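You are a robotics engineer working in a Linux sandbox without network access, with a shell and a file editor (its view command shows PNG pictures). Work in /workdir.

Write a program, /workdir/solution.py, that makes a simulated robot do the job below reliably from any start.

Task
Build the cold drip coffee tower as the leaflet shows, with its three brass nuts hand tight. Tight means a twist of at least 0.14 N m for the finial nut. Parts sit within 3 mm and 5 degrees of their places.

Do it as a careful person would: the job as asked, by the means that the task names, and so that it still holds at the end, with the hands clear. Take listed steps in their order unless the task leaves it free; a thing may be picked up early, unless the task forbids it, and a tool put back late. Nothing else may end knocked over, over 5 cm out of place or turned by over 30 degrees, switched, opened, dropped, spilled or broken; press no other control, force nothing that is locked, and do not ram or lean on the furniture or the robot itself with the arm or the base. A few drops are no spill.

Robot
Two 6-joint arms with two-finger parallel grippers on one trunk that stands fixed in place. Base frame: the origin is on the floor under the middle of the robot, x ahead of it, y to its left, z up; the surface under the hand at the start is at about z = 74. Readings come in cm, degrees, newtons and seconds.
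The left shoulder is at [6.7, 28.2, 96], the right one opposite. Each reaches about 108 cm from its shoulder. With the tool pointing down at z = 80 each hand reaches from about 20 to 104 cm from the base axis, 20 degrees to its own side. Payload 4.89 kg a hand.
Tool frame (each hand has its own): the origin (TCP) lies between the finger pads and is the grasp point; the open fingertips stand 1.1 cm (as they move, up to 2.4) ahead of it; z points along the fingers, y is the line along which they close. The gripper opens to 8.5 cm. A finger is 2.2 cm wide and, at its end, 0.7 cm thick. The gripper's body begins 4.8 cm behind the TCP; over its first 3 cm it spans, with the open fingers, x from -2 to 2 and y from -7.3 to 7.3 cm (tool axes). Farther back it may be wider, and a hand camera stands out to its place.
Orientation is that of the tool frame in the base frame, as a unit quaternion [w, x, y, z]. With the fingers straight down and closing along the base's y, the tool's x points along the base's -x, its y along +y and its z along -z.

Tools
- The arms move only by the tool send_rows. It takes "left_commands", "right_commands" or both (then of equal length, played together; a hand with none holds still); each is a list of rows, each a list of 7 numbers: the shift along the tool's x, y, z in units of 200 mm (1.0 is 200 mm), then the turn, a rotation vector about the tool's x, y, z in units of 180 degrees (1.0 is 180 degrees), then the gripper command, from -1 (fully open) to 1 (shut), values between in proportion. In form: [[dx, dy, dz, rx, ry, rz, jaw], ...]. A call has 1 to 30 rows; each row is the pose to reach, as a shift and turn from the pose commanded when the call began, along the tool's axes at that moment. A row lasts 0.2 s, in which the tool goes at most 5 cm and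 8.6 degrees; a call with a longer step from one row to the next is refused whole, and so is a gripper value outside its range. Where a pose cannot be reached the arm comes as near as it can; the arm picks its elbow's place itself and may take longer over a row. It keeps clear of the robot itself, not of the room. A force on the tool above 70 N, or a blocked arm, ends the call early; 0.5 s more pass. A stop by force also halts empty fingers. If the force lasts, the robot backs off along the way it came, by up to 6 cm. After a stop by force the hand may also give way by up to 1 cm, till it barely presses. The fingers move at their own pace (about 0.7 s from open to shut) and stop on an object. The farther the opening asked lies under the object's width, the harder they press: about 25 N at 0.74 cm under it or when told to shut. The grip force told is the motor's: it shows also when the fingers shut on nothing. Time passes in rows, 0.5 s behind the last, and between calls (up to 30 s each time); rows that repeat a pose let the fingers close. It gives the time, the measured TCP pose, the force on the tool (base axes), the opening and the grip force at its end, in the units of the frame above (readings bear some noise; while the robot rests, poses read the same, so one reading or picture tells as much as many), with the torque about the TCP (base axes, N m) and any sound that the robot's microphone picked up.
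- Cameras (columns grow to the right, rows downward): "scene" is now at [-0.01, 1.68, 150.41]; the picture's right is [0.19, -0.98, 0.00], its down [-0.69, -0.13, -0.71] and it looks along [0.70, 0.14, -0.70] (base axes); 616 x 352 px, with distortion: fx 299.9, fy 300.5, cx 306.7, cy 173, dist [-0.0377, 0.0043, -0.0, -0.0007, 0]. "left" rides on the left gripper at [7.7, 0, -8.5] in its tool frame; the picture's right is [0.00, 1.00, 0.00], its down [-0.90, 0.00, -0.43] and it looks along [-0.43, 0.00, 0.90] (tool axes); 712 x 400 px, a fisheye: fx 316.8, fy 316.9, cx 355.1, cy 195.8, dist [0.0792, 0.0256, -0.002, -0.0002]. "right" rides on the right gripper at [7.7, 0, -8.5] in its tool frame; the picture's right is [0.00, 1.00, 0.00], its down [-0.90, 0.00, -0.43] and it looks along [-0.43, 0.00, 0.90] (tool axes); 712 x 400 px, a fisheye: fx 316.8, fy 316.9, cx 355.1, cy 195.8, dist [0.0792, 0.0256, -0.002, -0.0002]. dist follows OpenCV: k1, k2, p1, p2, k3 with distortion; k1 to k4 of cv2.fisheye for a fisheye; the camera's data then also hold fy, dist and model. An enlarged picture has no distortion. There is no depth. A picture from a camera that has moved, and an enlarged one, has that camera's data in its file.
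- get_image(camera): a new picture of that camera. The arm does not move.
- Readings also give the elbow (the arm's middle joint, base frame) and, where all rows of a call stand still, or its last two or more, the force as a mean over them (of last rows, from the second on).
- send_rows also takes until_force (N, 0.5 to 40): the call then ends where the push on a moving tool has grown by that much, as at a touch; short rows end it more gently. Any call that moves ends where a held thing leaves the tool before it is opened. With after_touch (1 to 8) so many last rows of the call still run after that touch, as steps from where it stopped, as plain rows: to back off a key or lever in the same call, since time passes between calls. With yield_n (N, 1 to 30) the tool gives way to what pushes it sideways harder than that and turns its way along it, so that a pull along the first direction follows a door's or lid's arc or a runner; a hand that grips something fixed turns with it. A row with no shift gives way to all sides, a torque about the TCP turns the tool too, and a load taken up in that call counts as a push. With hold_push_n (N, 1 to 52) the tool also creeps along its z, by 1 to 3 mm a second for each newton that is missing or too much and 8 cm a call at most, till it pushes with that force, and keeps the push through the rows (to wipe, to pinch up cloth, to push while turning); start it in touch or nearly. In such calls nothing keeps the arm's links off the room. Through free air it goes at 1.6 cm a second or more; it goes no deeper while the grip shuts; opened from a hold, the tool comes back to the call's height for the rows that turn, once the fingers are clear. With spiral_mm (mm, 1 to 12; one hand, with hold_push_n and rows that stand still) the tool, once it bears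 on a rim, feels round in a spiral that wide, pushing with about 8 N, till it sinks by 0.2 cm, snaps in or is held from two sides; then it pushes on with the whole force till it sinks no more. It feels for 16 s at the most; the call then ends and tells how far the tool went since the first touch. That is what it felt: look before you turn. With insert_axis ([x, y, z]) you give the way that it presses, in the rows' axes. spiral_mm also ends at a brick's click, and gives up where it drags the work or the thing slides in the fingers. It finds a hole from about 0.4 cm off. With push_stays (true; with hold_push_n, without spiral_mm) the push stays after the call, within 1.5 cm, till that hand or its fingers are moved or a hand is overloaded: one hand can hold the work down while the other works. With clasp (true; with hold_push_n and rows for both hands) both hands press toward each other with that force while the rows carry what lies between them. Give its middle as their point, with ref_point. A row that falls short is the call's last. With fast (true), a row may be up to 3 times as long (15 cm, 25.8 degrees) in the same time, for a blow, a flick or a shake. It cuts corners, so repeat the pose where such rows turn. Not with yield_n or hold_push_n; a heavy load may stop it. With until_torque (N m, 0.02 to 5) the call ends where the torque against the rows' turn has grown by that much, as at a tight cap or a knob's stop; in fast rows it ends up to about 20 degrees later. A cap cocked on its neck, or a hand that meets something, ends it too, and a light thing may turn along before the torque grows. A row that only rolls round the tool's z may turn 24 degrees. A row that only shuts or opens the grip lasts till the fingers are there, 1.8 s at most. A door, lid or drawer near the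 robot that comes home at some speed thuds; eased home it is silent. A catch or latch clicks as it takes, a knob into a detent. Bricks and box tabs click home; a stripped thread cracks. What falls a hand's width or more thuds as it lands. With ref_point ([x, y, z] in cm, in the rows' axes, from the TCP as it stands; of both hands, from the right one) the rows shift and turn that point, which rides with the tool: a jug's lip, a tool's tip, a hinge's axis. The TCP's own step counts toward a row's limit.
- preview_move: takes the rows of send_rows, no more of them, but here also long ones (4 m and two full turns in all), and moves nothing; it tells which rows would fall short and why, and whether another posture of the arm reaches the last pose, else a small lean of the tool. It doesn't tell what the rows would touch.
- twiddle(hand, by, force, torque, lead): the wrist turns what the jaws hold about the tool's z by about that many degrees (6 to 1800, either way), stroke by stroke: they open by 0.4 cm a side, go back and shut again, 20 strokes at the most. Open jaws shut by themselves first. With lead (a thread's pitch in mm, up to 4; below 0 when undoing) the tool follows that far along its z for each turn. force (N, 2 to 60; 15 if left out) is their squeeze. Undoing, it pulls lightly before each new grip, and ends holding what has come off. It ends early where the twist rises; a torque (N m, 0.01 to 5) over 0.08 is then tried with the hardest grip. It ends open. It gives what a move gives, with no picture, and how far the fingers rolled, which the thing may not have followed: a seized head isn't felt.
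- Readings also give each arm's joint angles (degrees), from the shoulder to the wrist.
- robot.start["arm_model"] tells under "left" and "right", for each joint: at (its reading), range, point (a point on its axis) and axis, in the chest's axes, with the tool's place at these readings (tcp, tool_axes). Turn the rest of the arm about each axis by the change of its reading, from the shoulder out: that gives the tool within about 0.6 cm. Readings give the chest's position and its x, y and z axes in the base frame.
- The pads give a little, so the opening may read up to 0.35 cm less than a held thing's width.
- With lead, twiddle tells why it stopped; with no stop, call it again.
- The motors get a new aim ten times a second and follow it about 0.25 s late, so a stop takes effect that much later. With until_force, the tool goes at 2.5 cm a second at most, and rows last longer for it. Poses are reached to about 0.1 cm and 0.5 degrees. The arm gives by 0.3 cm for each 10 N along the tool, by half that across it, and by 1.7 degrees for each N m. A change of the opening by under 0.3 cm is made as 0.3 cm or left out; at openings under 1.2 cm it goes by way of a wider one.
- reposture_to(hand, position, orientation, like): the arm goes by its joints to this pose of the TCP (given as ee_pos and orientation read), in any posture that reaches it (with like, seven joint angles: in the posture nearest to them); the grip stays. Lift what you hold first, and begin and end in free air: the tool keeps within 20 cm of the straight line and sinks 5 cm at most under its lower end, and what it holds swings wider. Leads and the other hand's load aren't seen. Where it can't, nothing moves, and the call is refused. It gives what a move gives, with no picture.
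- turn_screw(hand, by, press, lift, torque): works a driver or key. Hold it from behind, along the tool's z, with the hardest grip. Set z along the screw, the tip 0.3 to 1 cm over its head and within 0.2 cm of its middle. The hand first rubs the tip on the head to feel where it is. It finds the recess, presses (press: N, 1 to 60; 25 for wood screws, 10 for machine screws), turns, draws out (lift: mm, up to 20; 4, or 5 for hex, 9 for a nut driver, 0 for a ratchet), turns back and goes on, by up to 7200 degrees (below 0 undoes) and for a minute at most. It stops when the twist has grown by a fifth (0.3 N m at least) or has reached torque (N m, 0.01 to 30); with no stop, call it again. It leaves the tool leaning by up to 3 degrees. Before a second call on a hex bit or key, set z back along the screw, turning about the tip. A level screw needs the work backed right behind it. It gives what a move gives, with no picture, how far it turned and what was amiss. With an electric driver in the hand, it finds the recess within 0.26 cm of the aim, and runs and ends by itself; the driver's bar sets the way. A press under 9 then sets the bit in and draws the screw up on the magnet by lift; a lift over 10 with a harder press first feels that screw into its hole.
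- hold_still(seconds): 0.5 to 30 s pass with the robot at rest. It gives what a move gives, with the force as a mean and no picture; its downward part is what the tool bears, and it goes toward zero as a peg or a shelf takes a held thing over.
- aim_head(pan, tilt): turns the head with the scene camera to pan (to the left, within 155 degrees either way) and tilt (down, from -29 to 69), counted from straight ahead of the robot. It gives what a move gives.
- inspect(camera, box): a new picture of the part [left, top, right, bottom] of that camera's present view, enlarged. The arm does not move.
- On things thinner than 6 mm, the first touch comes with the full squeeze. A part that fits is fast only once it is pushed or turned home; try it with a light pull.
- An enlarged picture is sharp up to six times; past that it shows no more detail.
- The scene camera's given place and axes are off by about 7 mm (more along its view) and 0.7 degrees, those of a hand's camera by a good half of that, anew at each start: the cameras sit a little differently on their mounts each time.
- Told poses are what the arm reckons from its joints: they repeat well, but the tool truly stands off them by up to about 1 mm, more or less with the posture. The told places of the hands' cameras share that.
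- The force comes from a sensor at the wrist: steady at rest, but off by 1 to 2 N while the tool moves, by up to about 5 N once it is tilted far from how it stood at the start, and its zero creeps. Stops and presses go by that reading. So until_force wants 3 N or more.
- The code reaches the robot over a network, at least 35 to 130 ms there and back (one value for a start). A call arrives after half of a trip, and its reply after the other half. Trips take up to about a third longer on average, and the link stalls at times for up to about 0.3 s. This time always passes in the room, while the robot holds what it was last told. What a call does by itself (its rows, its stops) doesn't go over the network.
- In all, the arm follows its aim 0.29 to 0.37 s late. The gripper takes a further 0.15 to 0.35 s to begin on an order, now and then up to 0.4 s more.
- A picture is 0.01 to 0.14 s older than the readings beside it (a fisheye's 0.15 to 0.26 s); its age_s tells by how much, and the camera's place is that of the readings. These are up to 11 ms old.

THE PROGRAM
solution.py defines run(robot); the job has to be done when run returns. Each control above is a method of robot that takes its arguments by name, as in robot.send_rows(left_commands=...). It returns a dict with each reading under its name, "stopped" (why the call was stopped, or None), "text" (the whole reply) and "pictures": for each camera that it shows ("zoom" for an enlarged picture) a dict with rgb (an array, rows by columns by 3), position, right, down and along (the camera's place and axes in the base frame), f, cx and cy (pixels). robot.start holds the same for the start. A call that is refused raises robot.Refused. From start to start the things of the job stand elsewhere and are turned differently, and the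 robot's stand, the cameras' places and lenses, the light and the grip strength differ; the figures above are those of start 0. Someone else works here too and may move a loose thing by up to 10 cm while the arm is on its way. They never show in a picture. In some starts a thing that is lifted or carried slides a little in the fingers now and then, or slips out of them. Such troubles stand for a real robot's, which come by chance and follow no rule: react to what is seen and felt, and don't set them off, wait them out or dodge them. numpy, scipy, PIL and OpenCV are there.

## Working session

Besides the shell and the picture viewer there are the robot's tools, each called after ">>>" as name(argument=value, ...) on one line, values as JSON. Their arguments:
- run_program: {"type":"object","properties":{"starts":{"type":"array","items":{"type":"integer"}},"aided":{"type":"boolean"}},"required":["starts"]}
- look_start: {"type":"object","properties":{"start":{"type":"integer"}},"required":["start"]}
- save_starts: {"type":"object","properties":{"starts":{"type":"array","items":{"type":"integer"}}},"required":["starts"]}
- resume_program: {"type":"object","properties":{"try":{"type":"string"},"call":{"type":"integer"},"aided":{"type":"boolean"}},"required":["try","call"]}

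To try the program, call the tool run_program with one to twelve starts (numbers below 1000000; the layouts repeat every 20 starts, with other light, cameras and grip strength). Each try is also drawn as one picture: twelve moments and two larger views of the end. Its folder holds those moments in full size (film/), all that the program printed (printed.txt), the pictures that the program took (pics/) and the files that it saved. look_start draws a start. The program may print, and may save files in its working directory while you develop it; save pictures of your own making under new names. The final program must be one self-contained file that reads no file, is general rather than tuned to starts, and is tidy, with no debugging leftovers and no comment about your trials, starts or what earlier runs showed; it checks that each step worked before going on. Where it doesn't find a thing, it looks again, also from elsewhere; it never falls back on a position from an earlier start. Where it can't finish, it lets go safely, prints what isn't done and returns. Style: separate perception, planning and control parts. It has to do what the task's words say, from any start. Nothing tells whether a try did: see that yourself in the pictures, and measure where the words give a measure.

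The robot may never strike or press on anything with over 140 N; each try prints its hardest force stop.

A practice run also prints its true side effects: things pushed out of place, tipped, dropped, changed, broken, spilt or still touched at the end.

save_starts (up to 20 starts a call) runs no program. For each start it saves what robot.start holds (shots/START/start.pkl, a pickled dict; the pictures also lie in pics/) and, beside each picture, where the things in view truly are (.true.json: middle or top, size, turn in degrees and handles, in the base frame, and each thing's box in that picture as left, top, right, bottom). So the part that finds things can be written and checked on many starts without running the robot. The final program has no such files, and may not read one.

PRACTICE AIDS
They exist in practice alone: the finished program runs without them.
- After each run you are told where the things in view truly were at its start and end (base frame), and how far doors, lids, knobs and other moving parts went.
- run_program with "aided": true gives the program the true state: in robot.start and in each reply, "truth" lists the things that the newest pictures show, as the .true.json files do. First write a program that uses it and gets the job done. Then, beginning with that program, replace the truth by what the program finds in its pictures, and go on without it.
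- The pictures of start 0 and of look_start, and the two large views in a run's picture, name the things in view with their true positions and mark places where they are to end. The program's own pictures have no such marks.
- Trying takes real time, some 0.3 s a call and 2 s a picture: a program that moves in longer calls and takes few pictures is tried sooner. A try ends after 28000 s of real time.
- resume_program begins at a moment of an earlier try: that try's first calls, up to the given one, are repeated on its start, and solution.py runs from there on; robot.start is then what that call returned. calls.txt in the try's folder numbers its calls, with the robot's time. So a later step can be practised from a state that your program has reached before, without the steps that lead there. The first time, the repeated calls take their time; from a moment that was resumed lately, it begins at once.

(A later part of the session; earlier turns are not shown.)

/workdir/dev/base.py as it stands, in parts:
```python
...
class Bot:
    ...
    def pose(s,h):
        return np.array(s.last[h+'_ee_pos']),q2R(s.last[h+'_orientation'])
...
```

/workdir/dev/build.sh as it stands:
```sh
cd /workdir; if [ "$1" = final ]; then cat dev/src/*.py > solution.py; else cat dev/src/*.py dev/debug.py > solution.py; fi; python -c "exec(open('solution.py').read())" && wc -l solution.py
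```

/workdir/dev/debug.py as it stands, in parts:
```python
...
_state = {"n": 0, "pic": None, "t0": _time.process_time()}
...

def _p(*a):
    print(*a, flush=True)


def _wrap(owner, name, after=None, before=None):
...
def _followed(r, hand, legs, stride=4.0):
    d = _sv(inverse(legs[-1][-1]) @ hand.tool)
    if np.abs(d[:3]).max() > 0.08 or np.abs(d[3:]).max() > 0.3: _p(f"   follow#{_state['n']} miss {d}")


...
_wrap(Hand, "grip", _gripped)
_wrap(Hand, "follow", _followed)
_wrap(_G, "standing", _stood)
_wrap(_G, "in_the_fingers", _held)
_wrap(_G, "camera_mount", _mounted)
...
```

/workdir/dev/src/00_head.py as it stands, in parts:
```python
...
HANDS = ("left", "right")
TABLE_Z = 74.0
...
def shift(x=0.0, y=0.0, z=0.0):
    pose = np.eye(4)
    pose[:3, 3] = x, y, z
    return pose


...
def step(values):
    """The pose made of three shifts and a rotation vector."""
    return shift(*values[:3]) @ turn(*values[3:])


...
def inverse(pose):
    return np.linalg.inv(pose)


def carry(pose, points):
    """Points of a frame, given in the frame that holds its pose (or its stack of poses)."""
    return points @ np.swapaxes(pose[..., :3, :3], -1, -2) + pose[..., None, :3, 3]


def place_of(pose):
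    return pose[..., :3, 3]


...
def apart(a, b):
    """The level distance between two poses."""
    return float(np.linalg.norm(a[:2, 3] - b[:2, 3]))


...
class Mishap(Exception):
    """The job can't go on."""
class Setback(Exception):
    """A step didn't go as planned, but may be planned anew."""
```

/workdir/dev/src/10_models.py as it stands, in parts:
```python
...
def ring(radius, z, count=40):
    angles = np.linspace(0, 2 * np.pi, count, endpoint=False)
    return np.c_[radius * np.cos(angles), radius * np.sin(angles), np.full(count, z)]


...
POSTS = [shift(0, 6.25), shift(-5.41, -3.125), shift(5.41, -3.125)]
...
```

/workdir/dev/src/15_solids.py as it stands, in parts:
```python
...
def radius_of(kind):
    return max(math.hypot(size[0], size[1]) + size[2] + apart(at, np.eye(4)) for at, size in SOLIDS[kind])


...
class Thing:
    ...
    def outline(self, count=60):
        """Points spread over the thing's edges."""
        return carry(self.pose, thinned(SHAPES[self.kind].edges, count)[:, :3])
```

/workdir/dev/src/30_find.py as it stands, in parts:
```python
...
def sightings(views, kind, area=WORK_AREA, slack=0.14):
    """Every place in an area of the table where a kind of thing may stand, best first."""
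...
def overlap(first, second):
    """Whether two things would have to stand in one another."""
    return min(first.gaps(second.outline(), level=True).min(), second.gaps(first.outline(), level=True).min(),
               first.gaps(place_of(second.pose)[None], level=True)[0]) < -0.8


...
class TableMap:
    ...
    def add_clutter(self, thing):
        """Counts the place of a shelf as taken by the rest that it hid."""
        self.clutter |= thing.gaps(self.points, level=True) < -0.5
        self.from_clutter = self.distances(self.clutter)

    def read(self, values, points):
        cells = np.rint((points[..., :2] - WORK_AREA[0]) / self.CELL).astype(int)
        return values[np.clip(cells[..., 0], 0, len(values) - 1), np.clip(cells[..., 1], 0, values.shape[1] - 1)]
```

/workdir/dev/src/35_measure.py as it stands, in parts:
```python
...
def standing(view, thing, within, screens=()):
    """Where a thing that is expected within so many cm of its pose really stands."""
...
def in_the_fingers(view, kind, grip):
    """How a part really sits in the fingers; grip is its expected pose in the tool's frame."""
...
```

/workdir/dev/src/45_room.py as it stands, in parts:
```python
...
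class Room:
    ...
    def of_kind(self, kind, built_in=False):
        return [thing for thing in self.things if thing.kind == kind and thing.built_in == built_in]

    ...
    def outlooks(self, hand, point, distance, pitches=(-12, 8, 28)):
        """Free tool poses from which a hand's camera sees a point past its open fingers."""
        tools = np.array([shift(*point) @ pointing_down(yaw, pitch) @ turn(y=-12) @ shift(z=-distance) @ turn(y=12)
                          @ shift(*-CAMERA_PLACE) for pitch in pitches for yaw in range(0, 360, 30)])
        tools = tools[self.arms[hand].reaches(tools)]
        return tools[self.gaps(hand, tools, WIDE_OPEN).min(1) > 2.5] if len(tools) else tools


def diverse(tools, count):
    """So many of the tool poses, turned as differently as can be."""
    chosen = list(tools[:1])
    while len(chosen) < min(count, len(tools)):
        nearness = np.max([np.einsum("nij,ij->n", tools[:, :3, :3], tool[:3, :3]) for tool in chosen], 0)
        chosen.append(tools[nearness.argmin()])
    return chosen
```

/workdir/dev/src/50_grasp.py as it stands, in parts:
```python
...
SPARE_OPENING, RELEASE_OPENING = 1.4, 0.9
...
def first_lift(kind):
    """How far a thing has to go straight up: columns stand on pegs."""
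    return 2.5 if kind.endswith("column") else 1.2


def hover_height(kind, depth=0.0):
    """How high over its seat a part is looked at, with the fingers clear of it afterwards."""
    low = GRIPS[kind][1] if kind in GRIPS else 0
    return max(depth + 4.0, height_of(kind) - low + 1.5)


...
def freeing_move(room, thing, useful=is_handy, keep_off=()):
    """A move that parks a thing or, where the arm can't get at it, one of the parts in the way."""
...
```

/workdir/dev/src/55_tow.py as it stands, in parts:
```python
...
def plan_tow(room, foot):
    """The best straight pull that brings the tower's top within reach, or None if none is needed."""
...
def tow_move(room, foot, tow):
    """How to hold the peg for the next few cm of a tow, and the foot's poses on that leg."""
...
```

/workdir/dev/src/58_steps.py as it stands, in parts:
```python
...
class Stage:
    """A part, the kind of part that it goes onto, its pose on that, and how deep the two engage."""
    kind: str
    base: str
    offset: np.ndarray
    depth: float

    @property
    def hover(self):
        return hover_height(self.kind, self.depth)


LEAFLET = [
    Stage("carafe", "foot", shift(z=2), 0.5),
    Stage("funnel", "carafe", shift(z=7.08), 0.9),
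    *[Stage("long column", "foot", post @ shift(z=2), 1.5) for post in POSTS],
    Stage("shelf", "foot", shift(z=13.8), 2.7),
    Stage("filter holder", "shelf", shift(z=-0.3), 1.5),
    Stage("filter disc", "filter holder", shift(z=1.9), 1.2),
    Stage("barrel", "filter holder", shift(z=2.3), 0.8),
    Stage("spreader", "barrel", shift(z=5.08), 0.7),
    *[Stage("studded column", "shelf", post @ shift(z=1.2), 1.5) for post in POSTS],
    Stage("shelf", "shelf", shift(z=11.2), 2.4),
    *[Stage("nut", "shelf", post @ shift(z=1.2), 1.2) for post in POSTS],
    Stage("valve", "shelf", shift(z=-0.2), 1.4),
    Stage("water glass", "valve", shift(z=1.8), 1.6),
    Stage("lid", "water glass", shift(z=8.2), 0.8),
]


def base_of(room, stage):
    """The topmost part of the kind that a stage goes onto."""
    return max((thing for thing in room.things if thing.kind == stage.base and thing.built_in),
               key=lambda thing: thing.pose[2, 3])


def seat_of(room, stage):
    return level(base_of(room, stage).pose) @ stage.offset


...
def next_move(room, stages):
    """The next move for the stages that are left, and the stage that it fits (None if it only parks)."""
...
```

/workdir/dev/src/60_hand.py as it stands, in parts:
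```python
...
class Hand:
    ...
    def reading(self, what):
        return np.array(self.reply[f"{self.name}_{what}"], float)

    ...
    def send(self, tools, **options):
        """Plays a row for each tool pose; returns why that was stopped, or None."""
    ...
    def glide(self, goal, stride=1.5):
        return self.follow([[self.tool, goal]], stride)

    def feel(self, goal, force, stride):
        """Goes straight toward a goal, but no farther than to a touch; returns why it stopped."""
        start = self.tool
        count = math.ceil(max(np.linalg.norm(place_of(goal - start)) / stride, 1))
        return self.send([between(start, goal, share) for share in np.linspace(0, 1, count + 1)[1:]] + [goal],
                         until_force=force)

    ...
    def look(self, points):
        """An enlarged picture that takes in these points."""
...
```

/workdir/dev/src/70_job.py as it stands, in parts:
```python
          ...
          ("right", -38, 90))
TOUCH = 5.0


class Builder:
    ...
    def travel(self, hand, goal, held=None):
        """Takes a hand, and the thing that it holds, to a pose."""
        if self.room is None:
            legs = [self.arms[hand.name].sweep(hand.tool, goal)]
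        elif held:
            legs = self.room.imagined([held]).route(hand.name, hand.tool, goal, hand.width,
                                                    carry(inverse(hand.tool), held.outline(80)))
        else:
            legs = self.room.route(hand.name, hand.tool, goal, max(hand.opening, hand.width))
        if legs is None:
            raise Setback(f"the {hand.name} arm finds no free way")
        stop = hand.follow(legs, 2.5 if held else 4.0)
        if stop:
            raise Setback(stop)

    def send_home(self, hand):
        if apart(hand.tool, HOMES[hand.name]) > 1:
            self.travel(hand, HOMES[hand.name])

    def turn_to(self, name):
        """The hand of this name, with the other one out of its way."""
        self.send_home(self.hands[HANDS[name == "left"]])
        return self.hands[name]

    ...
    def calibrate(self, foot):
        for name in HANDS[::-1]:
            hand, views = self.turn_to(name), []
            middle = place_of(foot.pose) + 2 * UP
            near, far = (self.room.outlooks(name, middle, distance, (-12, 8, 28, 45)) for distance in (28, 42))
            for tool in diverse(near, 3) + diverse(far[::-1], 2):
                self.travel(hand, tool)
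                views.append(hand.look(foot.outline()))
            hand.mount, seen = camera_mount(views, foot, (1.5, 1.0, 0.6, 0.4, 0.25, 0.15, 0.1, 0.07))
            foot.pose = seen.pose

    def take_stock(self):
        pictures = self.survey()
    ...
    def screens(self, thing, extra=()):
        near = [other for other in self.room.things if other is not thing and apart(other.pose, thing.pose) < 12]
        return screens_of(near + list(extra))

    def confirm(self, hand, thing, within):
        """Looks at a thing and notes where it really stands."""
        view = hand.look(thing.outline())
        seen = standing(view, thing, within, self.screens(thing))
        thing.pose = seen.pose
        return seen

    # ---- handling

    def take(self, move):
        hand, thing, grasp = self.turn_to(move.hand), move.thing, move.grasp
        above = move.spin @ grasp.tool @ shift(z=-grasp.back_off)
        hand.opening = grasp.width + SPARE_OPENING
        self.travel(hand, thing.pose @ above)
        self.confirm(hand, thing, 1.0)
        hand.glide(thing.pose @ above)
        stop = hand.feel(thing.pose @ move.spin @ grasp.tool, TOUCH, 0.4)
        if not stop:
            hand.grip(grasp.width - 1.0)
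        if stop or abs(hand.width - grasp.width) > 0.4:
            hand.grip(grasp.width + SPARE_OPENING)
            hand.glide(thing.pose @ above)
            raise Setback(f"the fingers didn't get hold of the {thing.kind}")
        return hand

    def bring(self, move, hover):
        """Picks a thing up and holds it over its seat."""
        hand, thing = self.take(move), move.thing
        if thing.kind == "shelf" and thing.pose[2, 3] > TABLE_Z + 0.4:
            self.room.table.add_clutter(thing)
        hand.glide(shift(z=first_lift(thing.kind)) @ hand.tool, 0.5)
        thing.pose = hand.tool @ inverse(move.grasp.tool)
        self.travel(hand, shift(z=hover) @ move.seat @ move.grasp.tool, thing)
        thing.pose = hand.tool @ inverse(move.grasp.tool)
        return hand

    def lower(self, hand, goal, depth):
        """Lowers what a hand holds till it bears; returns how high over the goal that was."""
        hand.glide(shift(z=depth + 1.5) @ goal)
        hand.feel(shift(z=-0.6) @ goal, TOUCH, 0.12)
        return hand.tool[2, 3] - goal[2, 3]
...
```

```bash
cd /workdir && grep -v "follow#" runs/014_start17/printed.txt | cut -c1-150 | head -130
```

```text
   mount [18, 21, 23, 25, 28] [ 0.1   0.54  0.34  0.06  0.27 -0.14] foot [81.64  3.38 74.08] -89.31 score 0.79
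   mount [31, 34, 36, 38, 41] [-0.06 -0.55  0.16  0.19  0.22  0.08] foot [81.7   3.36 74.05] -89.44 score 0.76
stock foot[82.  3.]0.64 rack[ 84. -31.]0.35 shelf[70. 30.]0.83 shelf[86. 24.]0.73 carafe[95. 39.]0.51 funnel[83. 36.]0.57 filter[72. 45.]0.71 filter[ 
[41] TOW from [81.68  3.4  74.  ] toward [72.21 -0.56 74.  ]
   see#44 foot at [81.69  3.34 74.04] moved [ 0.01 -0.06  0.04] rot [ 0.01 -0.    0.66] score 0.77
   feel#46 free off [-0.03  0.02 -0.03] F [0.3 0.3 0.6] T [-0.03  0.05  0.01]
   grip 0.00 -> 0.99 29N F [-2.5  0.3  0.5]
   grip 2.40 -> 2.37 0N F [0.6 0.4 0.2]
   see#51 foot at [79.29  2.31 74.04] moved [0.66 0.43 0.04] rot [ 0.02 -0.01  1.34] score 0.80
[51] TOW from [79.29  2.31 74.04] toward [72.41 -0.28 74.04]
   see#53 foot at [79.26  2.32 74.07] moved [-0.03  0.01  0.03] rot [ 0.01 -0.01 -0.07] score 0.80
   feel#55 free off [-0.07  0.03 -0.02] F [1.  0.7 0.9] T [-0.09  0.14 -0.01]
   grip 0.00 -> 0.99 29N F [1.6 0.8 0.9]
   grip 2.40 -> 2.39 0N F [ 0.8  1.1 -0.4]
   see#60 foot at [76.41  1.27 74.06] moved [0.58 0.31 0.02] rot [-0.   -0.01  1.67] score 0.79
[60] TOW from [76.41  1.27 74.06] toward [72.74  0.29 74.06]
   see#62 foot at [76.4   1.29 74.08] moved [-0.01  0.02  0.02] rot [-0.   -0.01  0.01] score 0.78
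   feel#64 free off [ 0.02 -0.01  0.02] F [ 0.   0.2 -0.2] T [-0.01  0.    0.01]
   grip 0.00 -> 0.99 29N F [-2.9  0.8  0.4]
   grip 2.40 -> 2.39 0N F [1.  0.5 0.3]
   see#69 foot at [73.5   0.59 74.08] moved [0.76 0.3  0.02] rot [-0.   -0.01  1.67] score 0.77
   mount [72, 75, 77, 79, 82] [ 0.12  0.56  0.33  0.08  0.23 -0.07] foot [73.49  0.59 74.1 ] -47.93 score 0.80
   mount [85, 88, 90, 92, 95] [-0.16 -0.5   0.18  0.25  0.4   0.03] foot [73.55  0.54 74.  ] -47.95 score 0.80
[95 t=269 cpu=27] FIT carafe left pitch 0 from [94.76 38.8  74.  ] to [73.55  0.54 76.  ]
   see#97 carafe at [94.76 38.83 74.01] moved [0.   0.03 0.01] rot [-0.  0.  0.] score 0.74
   feel#99 free off [-0.03  0.02  0.02] F [ 0.5  0.4 -0.1] T [-0.05  0.07  0.  ]
   grip 4.20 -> 5.13 24N F [0.1 0.5 0. ]
   held#104 carafe slip [-0.01  0.04 -0.01 -0.07  0.09  0.  ] score 0.65
   see#104 foot at [73.55  0.55 74.  ] moved [0.   0.02 0.  ] rot [-0.   -0.    0.02] score 0.62
   feel#106 touch off [-0.    0.03  0.66] F [0.8 0.3 1. ] T [ 0.11 -0.02  0.01]
   grip 6.10 -> 6.07 0N F [-0.3  0.   0.4]
   see#109 carafe at [73.54  0.61 76.  ] moved [-0.01  0.06  0.  ] rot [-0.   -0.02  0.  ] score 0.69
[109 t=306 cpu=27] FIT funnel left pitch 0 from [82.9  35.66 74.  ] to [73.54  0.61 83.08]
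   see#111 funnel at [82.89 35.78 74.03] moved [-0.01  0.12  0.03] rot [ 0. -0.  0.] score 0.92
   feel#113 free off [ 0.08  0.03 -0.05] F [0.  0.3 0.1] T [-0.03  0.02 -0.01]
   grip 4.40 -> 5.36 25N F [0.1 0.2 0.5]
   held#117 funnel slip [ 0.05  0.07 -0.04  0.08  0.25  0.01] score 0.92
   see#117 carafe at [73.55  0.59 76.  ] moved [ 0.01 -0.02  0.  ] rot [-0.01 -0.01  0.  ] score 0.65
   feel#119 touch off [-0.04 -0.03  0.66] F [0.2 0.1 0.8] T [-0.01  0.01  0.  ]
   grip 6.30 -> 6.37 0N F [ 0.2 -0.1  0.1]
   see#122 funnel at [73.54  0.56 83.11] moved [-0.   -0.03  0.03] rot [-0. -0. -0.] score 0.95
[122 t=341 cpu=28] FIT long column right pitch 0 from [ 87.58 -36.31  75.  ] to [74.86 -5.56 76.  ]
   see#125 long column at [ 87.66 -36.34  75.01] moved [ 0.08 -0.03  0.01] rot [0.02 0.01 0.44] score 0.99
   feel#127 free off [-0.01  0.03 -0.02] F [-0.5  0.9  0.4] T [-0.12 -0.07  0.02]
   grip 1.00 -> 2.00 27N F [-0.8  0.8  0.4]
   held#132 long column slip [-0.   -0.02 -0.08 -0.02  0.04 -0.02] score 0.96
   see#132 foot at [73.51  0.54 74.01] moved [-0.04 -0.01  0.01] rot [ 0.01 -0.   -0.01] score 0.82
   feel#134 touch off [0.01 0.   0.7 ] F [0.7 0.7 0.3] T [-0.1   0.08  0.01]
   grip 2.90 -> 2.88 0N F [ 0.4  0.4 -0.4]
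   see#137 long column at [74.81 -5.58 76.02] moved [-0.01 -0.01  0.02] rot [ 0.02  0.03 -0.1 ] score 0.88
[137 t=388 cpu=28] FIT long column right pitch 0 from [ 87.4  -31.12  75.  ] to [78.15  4.73 76.01]
   see#139 long column at [ 87.43 -31.15  75.  ] moved [ 0.03 -0.04  0.  ] rot [ 0.02  0.01 -0.03] score 0.93
   feel#141 free off [-0.01  0.04 -0.  ] F [-0.1  0.  -0.4] T [0.02 0.   0.02]
   grip 1.00 -> 2.00 26N F [ 0.  -0.1 -0.2]
   held#146 long column slip [-0.01  0.   -0.08 -0.04  0.31 -0.01] score 0.90
   see#146 foot at [73.52  0.59 74.02] moved [0.01 0.05 0.01] rot [ 0.   -0.    0.02] score 0.83
   feel#148 touch off [ 0.02 -0.04  0.67] F [-0.4  0.4  0.5] T [-0.07 -0.05 -0.01]
   grip 2.90 -> 2.88 0N F [-0.6  0.5  0.2]
   see#151 long column at [78.14  4.78 76.03] moved [-0.01 -0.    0.01] rot [-0.03  0.02  0.37] score 0.90
[151 t=430 cpu=29] FIT long column right pitch 0 from [ 87.22 -25.92  75.  ] to [67.57  2.51 76.02]
   see#153 long column at [ 87.24 -25.86  75.  ] moved [0.03 0.06 0.  ] rot [-0.   -0.01  0.85] score 0.93
   feel#155 free off [ 0.03  0.01 -0.06] F [-0.1  0.3 -0.3] T [-0.03 -0.03  0.02]
   grip 1.00 -> 2.00 26N F [-0.1  0.5  0.1]
   held#160 long column slip [ 0.04 -0.01 -0.16  0.18  0.12 -0.05] score 0.88
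   see#160 foot at [73.48  0.58 74.03] moved [-0.04 -0.01  0.01] rot [0.01 0.   0.05] score 0.78
   feel#162 touch off [0.02 0.03 0.69] F [0.2 0.1 0.3] T [-0.03  0.03  0.03]
   grip 2.90 -> 2.88 0N F [ 0.   0.4 -0.2]
   see#165 long column at [67.58  2.48 76.04] moved [ 0.05 -0.01  0.01] rot [ 0.02  0.02 -0.03] score 0.90
[165 t=471 cpu=30] FIT shelf left pitch 0 from [86.02 23.85 75.56] to [73.48  0.58 87.83]
   see#168 foot at [73.56  0.56 74.01] moved [ 0.07 -0.02 -0.02] rot [ 0.    0.   -0.03] score 0.66
   see#170 shelf at [86.03 23.77 75.37] moved [ 0.02 -0.08 -0.19] rot [ 0.08 -0.51  0.14] score 0.96
   feel#172 free off [ 0.    0.   -0.05] F [-0.1  0.4  0.4] T [-0.06 -0.02 -0.01]
   grip 5.30 -> 6.21 23N F [-0.2  0.2  0.6]
   held#176 shelf slip [-0.08 -0.01 -0.12  0.23  0.26 -0.21] score 0.86
   feel#179 touch off [-0.02 -0.    0.61] F [-0.1  0.   0.7] T [ 0.04  0.05 -0.01]
   grip 7.20 -> 7.25 0N F [-0.1  0.1  0.1]
   see#182 shelf at [73.52  0.58 87.79] moved [-0.03  0.02 -0.02] rot [-0.    0.   -0.12] score 0.87
[182 t=520 cpu=30] FIT filter holder left pitch 0 from [71.8 45.1 74. ] to [73.52  0.58 87.49]
   see#184 filter holder at [71.81 45.12 73.95] moved [ 0.01  0.02 -0.05] rot [-0.01  0.01  0.  ] score 0.77
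   feel#186 free off [-0.02 -0.01  0.02] F [0.1 0.1 0.5] T [-0.01  0.01 -0.01]
   grip 5.00 -> 5.89 28N F [0.4 0.5 0. ]
   held#191 filter holder slip [-0.05  0.06 -0.08 -0.1   1.3   0.  ] score 0.66
   see#191 shelf at [73.56  0.61 87.8 ] moved [0.04 0.03 0.  ] rot [-0.    0.    0.07] score 0.86
   feel#193 touch off [ 0.02 -0.02  0.72] F [ 0.3 -0.1  0.5] T [0.03 0.07 0.02]
   grip 6.90 -> 6.88 0N F [ 0.3 -0.5  0.1]
   see#196 filter holder at [73.6   0.59 87.49] moved [ 0.04 -0.01 -0.01] rot [-0. -0. -0.] score 0.88
[196 t=558 cpu=31] FIT filter disc right pitch 15 from [ 82.76 -11.44  74.  ] to [73.6   0.59 89.39]
   see#199 filter disc at [ 82.76 -11.33  74.01] moved [-0.    0.11  0.01] rot [ 0. -0.  0.] score 0.45
   feel#201 free off [ 0.06  0.04 -0.06] F [-0.6  0.5 -0.3] T [-0.06 -0.09 -0.01]
   grip 0.20 -> 1.20 26N F [-0.7  1.1 -0.2]
   held#205 filter disc slip [ 0.1   0.03 -0.18  0.   -0.07 -0.01] score 0.82
   see#205 filter holder at [73.54  0.62 87.51] moved [-0.06  0.03  0.02] rot [ 0. -0. -0.] score 0.82
   feel#207 touch off [0.01 0.05 0.7 ] F [-1.8  1.  -0.5] T [-0.11 -0.31 -0.05]
   grip 2.10 -> 2.07 0N F [-1.3  0.8 -1. ]
   see#210 filter disc at [73.65  0.76 89.42] moved [0.11 0.14 0.01] rot [ 0. -0.  0.] score 0.42
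[210 t=598 cpu=31] FIT barrel right pitch 30 from [104.8  -32.46  74.  ] to [73.54  0.62 89.81]
   see#212 barrel at [104.8  -32.51  74.01] moved [-0.   -0.05  0.01] rot [-0.   -0.01 -0.  ] score 0.61
   feel#214 free off [-0.04 -0.08  0.02] F [-0.6  0.3 -1.5] T [-0.08 -0.22 -0.07]
   grip 4.20 -> 5.13 25N F [-0.7  0.4 -1.2]
   held#219 barrel slip [-0.07  0.02 -0.09 -0.09 -0.09  0.12] score 0.66
   see#219 filter holder at [73.32  0.6  87.51] moved [-0.22 -0.01  0.  ] rot [-0. -0. -0.] score 0.48
   feel#221 touch off [0.01 0.02 0.73] F [-0.2  0.4  0.6] T [ 0.02 -0.17 -0.06]
   grip 6.10 -> 6.16 0N F [-0.9  0.3 -0.6]
   see#224 barrel at [73.36  0.64 89.81] moved [ 0.04  0.03 -0.01] rot [ 0.   -0.01 -0.  ] score 0.59
[224 t=634 cpu=32] FIT spreader right pitch 0 from [ 77.86 -45.94  74.  ] to [73.36  0.64 94.89]
   see#226 spreader at [ 77.95 -45.91  74.01] moved [0.09 0.03 0.01] rot [-0. -0.  0.] score 0.58
   feel#228 free off [0.01 0.04 0.05] F [-0.9  0.  -0.3] T [ 0.01 -0.14  0.03]
   grip 4.40 -> 5.41 24N F [-0.7  0.4  0.2]
   held#233 spreader slip [-0.01 -0.01  0.11  0.01 -4.25  0.  ] score 0.44
   see#233 barrel at [73.38  0.63 89.81] moved [ 0.02 -0.01 -0.  ] rot [ 0.   -0.01 -0.  ] score 0.66
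   feel#235 touch off [-0.01  0.03  0.6 ] F [-0.4  1.   0.6] T [-0.09 -0.15  0.02]
   grip 6.30 -> 6.33 0N F [-1.2  0.4  0.2]
   see#238 spreader at [73.31  0.67 94.89] moved [-0.07  0.04  0.01] rot [ 0. -0.  0.] score 0.26
[238 t=670 cpu=33] FIT studded column right pitch 0 from [ 81.58 -36.52  75.  ] to [74.86 -5.5  89.  ]
   see#240 studded column at [ 81.71 -36.61  75.  ] moved [ 0.13 -0.09  0.  ] rot [ 0.02 -0.    0.46] score 0.83
   feel#242 free off [ 0.05 -0.06 -0.06] F [-0.5 -0.1  0.6] T [ 0.02 -0.07  0.03]
   grip 1.00 -> 2.00 25N F [0.  0.3 0.5]
   held#246 studded column slip [ 0.03  0.01 -0.07  0.22  0.17 -0.07] score 0.84
   see#246 shelf at [73.48  0.61 87.8 ] moved [-0.08  0.01  0.01] rot [ 0.   -0.   -0.09] score 0.99
   feel#248 touch off [-0.03  0.01  0.63] F [-0.3  0.2  0.7] T [-0.03 -0.09  0.04]
   grip 2.90 -> 2.88 0N F [-0.8  0.7  0. ]
   see#251 studded column at [74.81 -5.53 89.01] moved [ 0.04 -0.03  0.01] rot [ 0.01  0.02 -0.42] score 0.78
[251 t=710 cpu=33] FIT studded column right pitch 0 from [ 81.4  -31.32  75.  ] to [67.54  2.55 89.  ]
   see#253 studded column at [ 81.46 -31.42  75.  ] moved [ 0.06 -0.1   0.  ] rot [0.02 0.   0.43] score 0.81
   feel#255 free off [-0.01 -0.05  0.02] F [-0.7  0.4  0.4] T [-0.04 -0.1   0.04]
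   grip 1.00 -> 2.00 26N F [-0.7  0.   0.6]
   held#260 studded column slip [ 0.07  0.02 -0.01 -0.23  0.48  0.08] score 0.84
   see#260 shelf at [73.52  0.61 87.81] moved [0.04 0.   0.  ] rot [ 0.    0.   -0.03] score 0.94
   feel#262 touch off [ 0.03 -0.02  0.64] F [-1.3  0.8  0.7] T [-0.08 -0.21  0.  ]
   grip 2.90 -> 2.88 0N F [-1.3  0.9  0.2]
```

View /workdir/runs/014_start17/film.png

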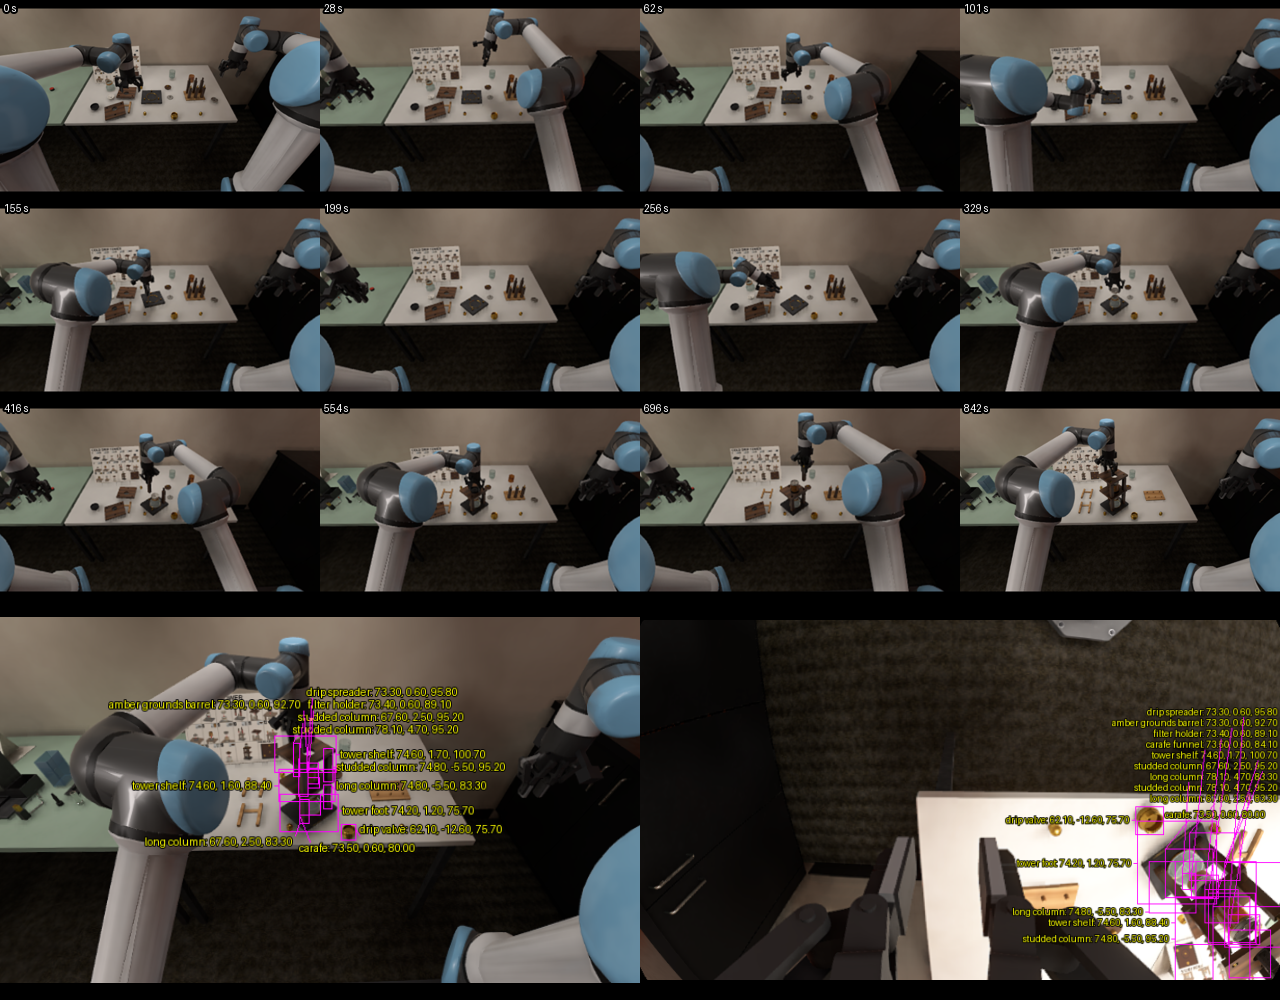

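```bash
cd /workdir/dev/src && python - <<'E'
s=open('58_steps.py').read()
old=s[s.index('LEAFLET = ['):s.index('def base_of')]
new='''LEAFLET = [
    Stage("carafe", "foot", shift(z=2), 0.5),
    Stage("funnel", "foot", shift(z=9.08), 0.9),
    *[Stage("long column", "foot", post @ shift(z=2), 1.5) for post in POSTS],
    Stage("shelf", "foot", shift(z=13.8), 2.7),
    Stage("filter holder", "shelf", shift(z=-0.3), 1.5),
    Stage("filter disc", "shelf", shift(z=1.6), 1.2),
    Stage("barrel", "shelf", shift(z=2.0), 0.8),
    Stage("spreader", "shelf", shift(z=7.08), 0.7),
    *[Stage("studded column", "shelf", post @ shift(z=1.2), 1.5) for post in POSTS],
    Stage("shelf", "shelf", shift(z=11.2), 2.4),
    *[Stage("nut", "shelf", post @ shift(z=1.2), 1.2) for post in POSTS],
    Stage("valve", "shelf", shift(z=-0.2), 1.4),
    Stage("water glass", "shelf", shift(z=1.6), 1.6),
    Stage("lid", "shelf", shift(z=9.8), 0.8),
]


'''
s=s.replace(old,new).replace('''"""A part, the kind of part that it goes onto, its pose on that, and how deep the two engage."""''','''"""A part, its pose over the foot or the topmost shelf, and how deep it engages what bears it."""''')
s=s.replace('''"""The topmost part of the kind that a stage goes onto."""''','''"""The foot or shelf that a stage is measured from."""''')
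open('58_steps.py','w').write(s)

s=open('60_hand.py').read()
s=s.replace('''    def feel(self''','''    def settle(self, goal, tip):
        """Goes to a near goal and trims the pose till a point of the tool's frame is exactly in place."""
        for _ in range(4):
            self.glide(goal)
            if np.linalg.norm(carry(self.tool - goal, tip[None])[0, :2]) < 0.035:
                break

    def feel(self''')
open('60_hand.py','w').write(s)

s=open('70_job.py').read()
a=s.index('    def confirm(')
s=s[:a]+'''    def confirm(self, hand, thing, within):
        """Whether a thing is seen near its pose; if so, notes where exactly it stands."""
        seen = standing(hand.look(thing.outline()), thing, within, self.screens(thing))
        if seen.score > SEEN:
            thing.pose = seen.pose
        return seen.score > SEEN

    def find_again(self, thing):
        """Looks for a thing round the place where it was, from one side after another."""
        others = [other for other in self.room.things if other is not thing]
        last, views = np.r_[thing.pose[:2, 3], TABLE_Z], []
        reach = 12 + radius_of(thing.kind)
        for name in sorted(HANDS, key=lambda name: apart(self.arms[name].base, thing.pose)):
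            for tool in diverse(self.room.outlooks(name, last, 38, (-12, 8, 28, 45)), 3):
                hand = self.turn_to(name)
                self.travel(hand, tool)
                views.append(hand.look(last + ring(reach, 0)))
                found = [seen for seen in sightings(views, thing.kind, (last[:2] - 13, last[:2] + 13))
                         if not any(overlap(seen, other) for other in others)]
                if found and len(views) > 1:
                    thing.pose = found[0].pose
                    return
        raise Mishap(f"the {thing.kind} can't be found")

    # ---- handling

    def take(self, move):
        hand, thing, grasp = self.turn_to(move.hand), move.thing, move.grasp
        above = move.spin @ grasp.tool @ shift(z=-grasp.back_off)
        hand.opening = grasp.width + SPARE_OPENING
        self.travel(hand, thing.pose @ above)
        if not self.confirm(hand, thing, 1.0):
            raise Setback(f"the {thing.kind} isn't where it was", thing)
        hand.glide(thing.pose @ above)
        stop = hand.feel(thing.pose @ move.spin @ grasp.tool, TOUCH, 0.4)
        if not stop:
            hand.grip(grasp.width - 1.0)
        if stop or abs(hand.width - grasp.width) > 0.4:
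            self.withdraw(hand, move)
            raise Setback(f"the fingers didn't get hold of the {thing.kind}", thing)
        return hand

    def withdraw(self, hand, move):
        hand.grip(move.grasp.width + SPARE_OPENING)
        hand.glide(hand.tool @ shift(z=-move.grasp.back_off))

    def bring(self, move, hover):
        """Picks a thing up and holds it over its seat."""
        hand, thing = self.take(move), move.thing
        if hand.glide(shift(z=first_lift(thing.kind)) @ hand.tool, 0.5):
            self.withdraw(hand, move)
            raise Setback(f"the {thing.kind} didn't come up with the fingers", thing)
        if thing.kind == "shelf" and thing.pose[2, 3] > TABLE_Z + 0.4:
            self.room.table.add_clutter(thing)
        thing.pose = hand.tool @ inverse(move.grasp.tool)
        self.travel(hand, shift(z=hover) @ move.seat @ move.grasp.tool, thing)
        thing.pose = hand.tool @ inverse(move.grasp.tool)
        return hand

    def lower(self, hand, thing, seat, depth, forces=(TOUCH,)):
        """Lowers a held thing till it bears; returns how high over its seat that was."""
        grip = inverse(hand.tool) @ thing.pose
        goal = seat @ inverse(grip)
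        hand.glide(shift(z=depth + 2.0) @ goal)
        hand.feel(shift(z=depth + 0.5) @ goal, TOUCH, 0.3) or hand.settle(shift(z=depth + 0.5) @ goal, place_of(grip))
        for force in forces:
            hand.feel(shift(z=-0.7) @ goal, force, 0.12)
            thing.pose = hand.tool @ grip
            if thing.pose[2, 3] - seat[2, 3] < 0.25:
                break
        return thing.pose[2, 3] - seat[2, 3]

    def let_go(self, hand, move, hover):
        hand.grip(move.grasp.width + RELEASE_OPENING)
        hand.glide(shift(z=hover) @ hand.tool, 1.0)

    def park(self, move):
        thing, hover = move.thing, hover_height(move.thing.kind)
        hand = self.bring(move, hover)
        thing.pose = in_the_fingers(hand.look(thing.outline()), thing.kind, inverse(move.grasp.tool)).pose
        self.lower(hand, thing, move.seat, 0)
        thing.pose = move.seat
        self.let_go(hand, move, hover)
        if not self.confirm(hand, thing, 1.0):
            raise Setback(f"the {thing.kind} doesn't stand where it was put", thing)

    def fit(self, move, stage):
        thing, base = move.thing, base_of(self.room, stage)
        spin = inverse(seat_of(self.room, stage)) @ move.seat
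        if thing.kind == "shelf":
            hand = self.turn_to(move.hand)
            self.travel(hand, shift(z=stage.hover) @ move.seat @ move.grasp.tool)
            self.confirm(hand, base, 0.5)
        hand = self.bring(move, stage.hover)
        for _ in range(3):
            view = hand.look(np.r_[thing.outline(), base.outline()[:0 if thing.kind == "shelf" else None]])
            thing.pose = in_the_fingers(view, thing.kind, inverse(move.grasp.tool)).pose
            if thing.kind != "shelf":
                base.pose = standing(view, base, 0.5, self.screens(base)).pose
            seat = seat_of(self.room, stage) @ spin
            proud = self.lower(hand, thing, seat, stage.depth, (TOUCH,) if thing.kind == "nut" else (TOUCH, 14))
            if thing.kind == "nut":
                self.tighten(hand)
            if proud < 0.25 or thing.kind == "nut":
                break
            hand.glide(shift(z=stage.hover) @ seat @ move.grasp.tool)
        else:
            raise Mishap(f"the {thing.kind} doesn't go home")
        thing.pose, thing.built_in = seat, True
        self.stages = [other for other in self.stages if other is not stage]
        self.let_go(hand, move, stage.hover)
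        self.confirm(hand, thing, 0.4)

    def tighten(self, hand):
        for _ in range(4):
            hand.reply = hand.robot.twiddle(hand=hand.name, by=720, lead=1.0, torque=0.2)
            _p(hand.reply["text"][:420], hand.reading("ee_pos"), hand.reading("contact_force"), hand.reading("ft_torque"))
            if hand.reply["stopped"]:
                break

    def draw(self, foot, tow):
        move, leg = tow_move(self.room, foot, tow)
        hand = self.take(move)
        hand.send([pose @ move.spin @ move.grasp.tool for pose in leg])
        foot.pose = leg[-1]
        self.withdraw(hand, move)
        if not self.confirm(hand, foot, 1.5):
            raise Setback("the foot didn't follow the fingers", foot)

    # ---- the steps

    def site_foot(self):
        foot = self.room.of_kind("foot")[0]
        tow = plan_tow(self.room, foot)
        if tow is None:
            if apart(foot.pose, self.calibrated_at) > 12:
                self.calibrate(foot)
            foot.built_in = True
        elif tow.in_the_way:
            self.park(freeing_move(self.room, tow.in_the_way[0], keep_off=tow.path))
        else:
            self.draw(foot, tow)

    def advance(self):
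        if self.room.of_kind("foot"):
            self.site_foot()
        else:
            move, stage = next_move(self.room, self.stages)
            self.fit(move, stage) if stage else self.park(move)

    def build(self):
        self.take_stock()
        setbacks = 0
        while self.stages:
            try:
                self.advance()
            except Setback as setback:
                print(setback)
                setbacks += 1
                if setbacks > 8:
                    raise
                if setback.thing:
                    self.find_again(setback.thing)
        for hand in self.hands.values():
            self.send_home(hand)


def run(robot):
    builder = Builder(robot)
    try:
        builder.build()
    except (Mishap, Setback, robot.Refused) as trouble:
        print("Not done:", trouble)
'''
s=s.replace("TOUCH = 5.0","TOUCH = 5.0\nSEEN = 0.3").replace("            foot.pose = seen.pose\n\n    def take_stock","            foot.pose = self.calibrated_at = seen.pose\n\n    def take_stock")
s=s.replace("            raise Setback(stop)","            raise Setback(stop, held)")
open('70_job.py','w').write(s)
s=open('00_head.py').read()
s=s.replace('''    """A step didn't go as planned, but may be planned anew."""
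''','''    """A step didn't go as planned, but may be planned anew once the thing concerned is found."""

    def __init__(self, what, thing=None):
        super().__init__(what)
        self.thing = thing
''')
open('00_head.py','w').write(s)
s=open('../debug.py').read()
s=s.replace('''def _p(*a):
    print(*a, flush=True)''','''_print = print


def _p(*a):
    with open("debug.txt", "a") as f: _print(*a, file=f)


def print(*a):
    _p("!!", *a)
    _print(_state["n"], *[str(x)[:160] for x in a], flush=True)''')
s=s.replace('''    if np.abs(d[:3]).max() > 0.08 or np.abs(d[3:]).max() > 0.3: _p(f"   follow#{_state['n']} miss {d}")''','''    if np.abs(d[:3]).max() > 0.4 or np.abs(d[3:]).max() > 1.0: _p(f"   follow#{_state['n']} miss {d}")
    _state.setdefault("trail", []).append(d)


def _settled(r, hand, goal, tip):
    _p("   settle", " ".join(f"{np.linalg.norm((carry(step(d), tip[None])[0] - tip)[:2]):.2f}" for d in _state["trail"]))''')
s=s.replace('''_wrap(Hand, "follow", _followed)''','''_wrap(Hand, "follow", _followed)
_wrap(Hand, "settle", _settled, lambda *a: _state.update(trail=[]))
_wrap(Builder, "find_again", lambda r, b, t: _p(f"   found {t.kind} at {place_of(t.pose)}"), lambda b, t: _p(f"   search {t.kind} from {place_of(t.pose)}"))''')
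open('../debug.py','w').write(s)
E
cd /workdir; bash dev/build.sh
```

```text
1866 solution.py
```

>>> run_program(starts=[1,17,3,11], aided=true)

```text
start 1: the program ran to its end; ended at 1661 s after 491 calls; force stops 0; side effects: none; picture: runs/015_start1/film.png
truly, at the start (base frame, cm): tower foot middle [80.5, 7.8, 75.7], turned 5.0 degrees; long column middle [88.1, -27.9, 82.2], turned -74.0 degrees; studded column middle [82.4, -29.6, 81.2], turned -74.0 degrees; long column middle [89.6, -32.9, 82.2], turned -74.0 degrees; studded column middle [83.8, -34.6, 81.2], turned -74.0 degrees; long column middle [91.1, -37.9, 82.2], turned -74.0 degrees; studded column middle [85.3, -39.6, 81.2], turned -74.0 degrees; tower shelf middle [73.8, 28.0, 76.0], turned 86.0 degrees; tower shelf middle [93.2, 26.2, 76.0], turned -93.0 degrees; carafe middle [86.5, 52.5, 78.0], turned 9.0 degrees; carafe funnel middle [77.0, 47.4, 75.0], turned -25.0 degrees; filter holder middle [88.7, 40.2, 75.5], turned 80.0 degrees; filter disc middle [65.8, 9.0, 75.1], turned -90.0 degrees; amber grounds barrel middle [86.7, -14.8, 76.9], turned 121.0 degrees; drip spreader middle [68.7, -38.2, 74.8], turned -71.0 degrees; drip valve middle [69.1, -10.6, 75.7], turned -46.0 degrees
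truly, at the end (base frame, cm): tower foot middle [71.6, 2.0, 75.7], turned 1.0 degrees; long column middle [71.6, 7.3, 83.2], turned -3.0 degrees; studded column middle [71.6, 7.3, 95.2], turned -6.0 degrees; long column middle [66.2, -2.1, 83.2], turned -3.0 degrees; studded column middle [77.1, -2.0, 95.2], turned 1.0 degrees; long column middle [77.1, -2.0, 83.2], turned 1.0 degrees; studded column middle [66.3, -2.1, 95.2], turned -3.0 degrees; tower shelf middle [71.6, 2.6, 88.4], turned 1.0 degrees; tower shelf middle [71.6, 2.6, 99.6], turned 1.0 degrees; carafe middle [71.6, 1.0, 80.0], turned -31.0 degrees; carafe funnel middle [71.7, 1.0, 84.1], turned -65.0 degrees; filter holder middle [71.7, 1.1, 89.0], turned 41.0 degrees; filter disc middle [71.7, 1.1, 90.5], turned -82.0 degrees; amber grounds barrel middle [71.7, 1.1, 92.7], turned 131.0 degrees; drip spreader middle [71.8, 1.1, 95.7], turned -40.0 degrees; drip valve middle [69.1, -10.6, 75.7], turned -46.0 degrees
203 stopped in row 11 (left hand): the held thing left the tool; the commanded pose is now the measured one
216 stopped in row 10 (left hand): the held thing left the tool; the commanded pose is now the measured one
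412 stopped in row 7 (right hand): the held thing left the tool; the commanded pose is now the measured one
446 the fingers didn't get hold of the nut
454 the nut isn't where it was
462 the nut isn't where it was
470 the nut isn't where it was
483 the fingers didn't get hold of the nut
491 the nut isn't where it was
491 Not done: the nut isn't where it was

start 17: the program ran to its end; ended at 1805 s after 497 calls; force stops 0; side effects: none; picture: runs/015_start17/film.png
truly, at the start (base frame, cm): tower foot middle [82.6, 3.4, 75.7], turned -89.0 degrees; long column middle [87.2, -25.9, 82.2], turned -87.0 degrees; studded column middle [81.2, -26.1, 81.2], turned -87.0 degrees; long column middle [87.4, -31.1, 82.2], turned -87.0 degrees; studded column middle [81.4, -31.3, 81.2], turned -87.0 degrees; long column middle [87.7, -36.3, 82.2], turned -87.0 degrees; studded column middle [81.7, -36.5, 81.2], turned -87.0 degrees; tower shelf middle [68.1, 29.6, 75.7], turned 107.0 degrees; tower shelf middle [87.5, 23.7, 76.0], turned -94.0 degrees; carafe middle [94.7, 38.8, 78.0], turned 153.0 degrees; carafe funnel middle [82.8, 35.8, 75.0], turned -4.0 degrees; filter holder middle [71.7, 45.1, 75.5], turned -179.0 degrees; filter disc middle [82.7, -11.4, 75.1], turned -69.0 degrees; amber grounds barrel middle [104.7, -32.5, 76.9], turned -59.0 degrees; drip spreader middle [77.9, -45.9, 74.8], turned 67.0 degrees; drip valve middle [62.1, -12.6, 75.7], turned 101.0 degrees
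truly, at the end (base frame, cm): tower foot middle [71.9, 0.3, 75.7], turned -95.0 degrees; long column middle [68.3, 6.0, 83.2], turned -8.0 degrees; studded column middle [77.2, -0.2, 95.2], turned -102.0 degrees; long column middle [67.4, -4.8, 83.2], turned 82.0 degrees; studded column middle [68.3, 6.0, 95.2], turned 78.0 degrees; long column middle [77.2, -0.2, 83.2], turned -9.0 degrees; studded column middle [67.4, -4.8, 95.2], turned 78.0 degrees; tower shelf middle [72.5, 0.2, 99.6], turned -95.0 degrees; tower shelf middle [72.5, 0.2, 88.4], turned -95.0 degrees; carafe middle [71.1, 0.3, 80.0], turned 118.0 degrees; carafe funnel middle [71.2, 0.4, 84.1], turned -89.0 degrees; filter holder middle [71.0, 0.3, 89.0], turned 165.0 degrees; filter disc middle [71.0, 0.3, 90.5], turned -95.0 degrees; amber grounds barrel middle [71.0, 0.3, 92.7], turned -35.0 degrees; drip spreader middle [70.9, 0.4, 95.7], turned 91.0 degrees; drip valve middle [70.9, 0.3, 100.5], turned 74.0 degrees
49 the fingers didn't get hold of the foot

start 3: the program ran to its end; ended at 1302 s after 481 calls; force stops 0; side effects: none; picture: runs/015_start3/film.png
truly, at the start (base frame, cm): tower foot middle [82.5, 0.0, 75.7], turned -78.0 degrees; long column middle [79.7, -21.5, 82.2], turned -87.0 degrees; studded column middle [73.7, -21.8, 81.2], turned -87.0 degrees; long column middle [80.0, -26.7, 82.2], turned -87.0 degrees; studded column middle [74.0, -27.0, 81.2], turned -87.0 degrees; long column middle [80.3, -31.9, 82.2], turned -87.0 degrees; studded column middle [74.3, -32.2, 81.2], turned -87.0 degrees; tower shelf middle [69.6, 24.9, 76.0], turned -92.0 degrees; tower shelf middle [96.0, 28.4, 75.9], turned 97.0 degrees; carafe middle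 [86.7, 48.2, 78.0], turned 21.0 degrees; carafe funnel middle [75.2, 41.2, 75.0], turned -117.0 degrees; filter holder middle [65.5, 44.2, 75.5], turned 96.0 degrees; filter disc middle [64.2, 8.9, 75.1], turned -95.0 degrees; amber grounds barrel middle [78.8, -49.5, 76.9], turned 171.0 degrees; drip spreader middle [64.6, -30.0, 74.8], turned -113.0 degrees; drip valve middle [67.7, -13.1, 75.7], turned -156.0 degrees
truly, at the end (base frame, cm): tower foot middle [73.7, 0.6, 75.7], turned -51.0 degrees; long column middle [67.1, 2.2, 83.2], turned -140.0 degrees; studded column middle [77.8, 3.9, 95.2], turned -51.0 degrees; long column middle [73.9, -6.2, 83.2], turned -51.0 degrees; studded column middle [67.1, 2.2, 95.2], turned -50.0 degrees; long column middle [77.8, 3.9, 83.2], turned 39.0 degrees; studded column middle [73.9, -6.2, 95.2], turned -51.0 degrees; tower shelf middle [74.1, 1.0, 88.4], turned -50.0 degrees; tower shelf middle [74.1, 1.0, 99.6], turned -51.0 degrees; carafe middle [72.9, 0.0, 80.0], turned -10.0 degrees; carafe funnel middle [73.0, 0.0, 84.1], turned -148.0 degrees; filter holder middle [73.0, 0.1, 89.0], turned 67.0 degrees; filter disc middle [73.0, 0.1, 90.5], turned -105.0 degrees; amber grounds barrel middle [73.1, 0.1, 92.7], turned -150.0 degrees; drip spreader middle [73.1, 0.1, 95.7], turned -94.0 degrees; drip valve middle [72.9, 0.0, 100.5], turned -127.0 degrees
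316 the fingers didn't get hold of the shelf

start 11: the program ran to its end; ended at 331 s after 121 calls; force stops 0; side effects: cd low2 is still touched; picture: runs/015_start11/film.png
truly, at the start (base frame, cm): tower foot middle [77.2, 13.3, 75.7], turned 157.0 degrees; long column middle [84.5, -17.7, 82.2], turned -76.0 degrees; studded column middle [78.7, -19.1, 81.2], turned -76.0 degrees; long column middle [85.8, -22.7, 82.2], turned -76.0 degrees; studded column middle [79.9, -24.2, 81.2], turned -76.0 degrees; long column middle [87.0, -27.8, 82.2], turned -76.0 degrees; studded column middle [81.1, -29.2, 81.2], turned -76.0 degrees; tower shelf middle [73.3, 33.5, 76.0], turned 14.0 degrees; tower shelf middle [94.7, 33.0, 76.0], turned -86.0 degrees; carafe middle [85.8, 52.5, 78.0], turned 169.0 degrees; carafe funnel middle [64.3, 48.2, 75.0], turned -87.0 degrees; filter holder middle [73.0, 49.2, 75.5], turned -147.0 degrees; filter disc middle [92.6, 9.0, 75.1], turned 0.0 degrees; amber grounds barrel middle [99.7, -19.1, 76.9], turned 36.0 degrees; drip spreader middle [66.7, -25.7, 74.8], turned 161.0 degrees; drip valve middle [64.0, -8.3, 75.7], turned -129.0 degrees
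truly, at the end (base frame, cm): tower foot middle [74.7, 9.7, 75.7], turned 153.0 degrees; long column middle [84.5, -17.7, 82.2], turned -76.0 degrees; studded column middle [78.7, -19.1, 81.2], turned -76.0 degrees; long column middle [85.8, -22.7, 82.2], turned -76.0 degrees; studded column middle [79.9, -24.2, 81.2], turned -76.0 degrees; long column middle [72.3, 4.9, 91.2], turned 63.0 degrees; studded column middle [81.1, -29.2, 81.2], turned -76.0 degrees; tower shelf middle [73.3, 33.5, 76.0], turned 14.0 degrees; tower shelf middle [94.7, 33.0, 76.0], turned -86.0 degrees; carafe middle [75.2, 10.6, 80.0], turned 132.0 degrees; carafe funnel middle [75.2, 10.6, 84.1], turned -124.0 degrees; filter holder middle [73.0, 49.2, 75.5], turned -147.0 degrees; filter disc middle [92.6, 9.0, 75.1], turned 0.0 degrees; amber grounds barrel middle [99.7, -19.1, 76.9], turned 36.0 degrees; drip spreader middle [66.7, -25.7, 74.8], turned 161.0 degrees; drip valve middle [64.0, -8.3, 75.7], turned -129.0 degrees
121 Not done: the long column doesn't go home
```

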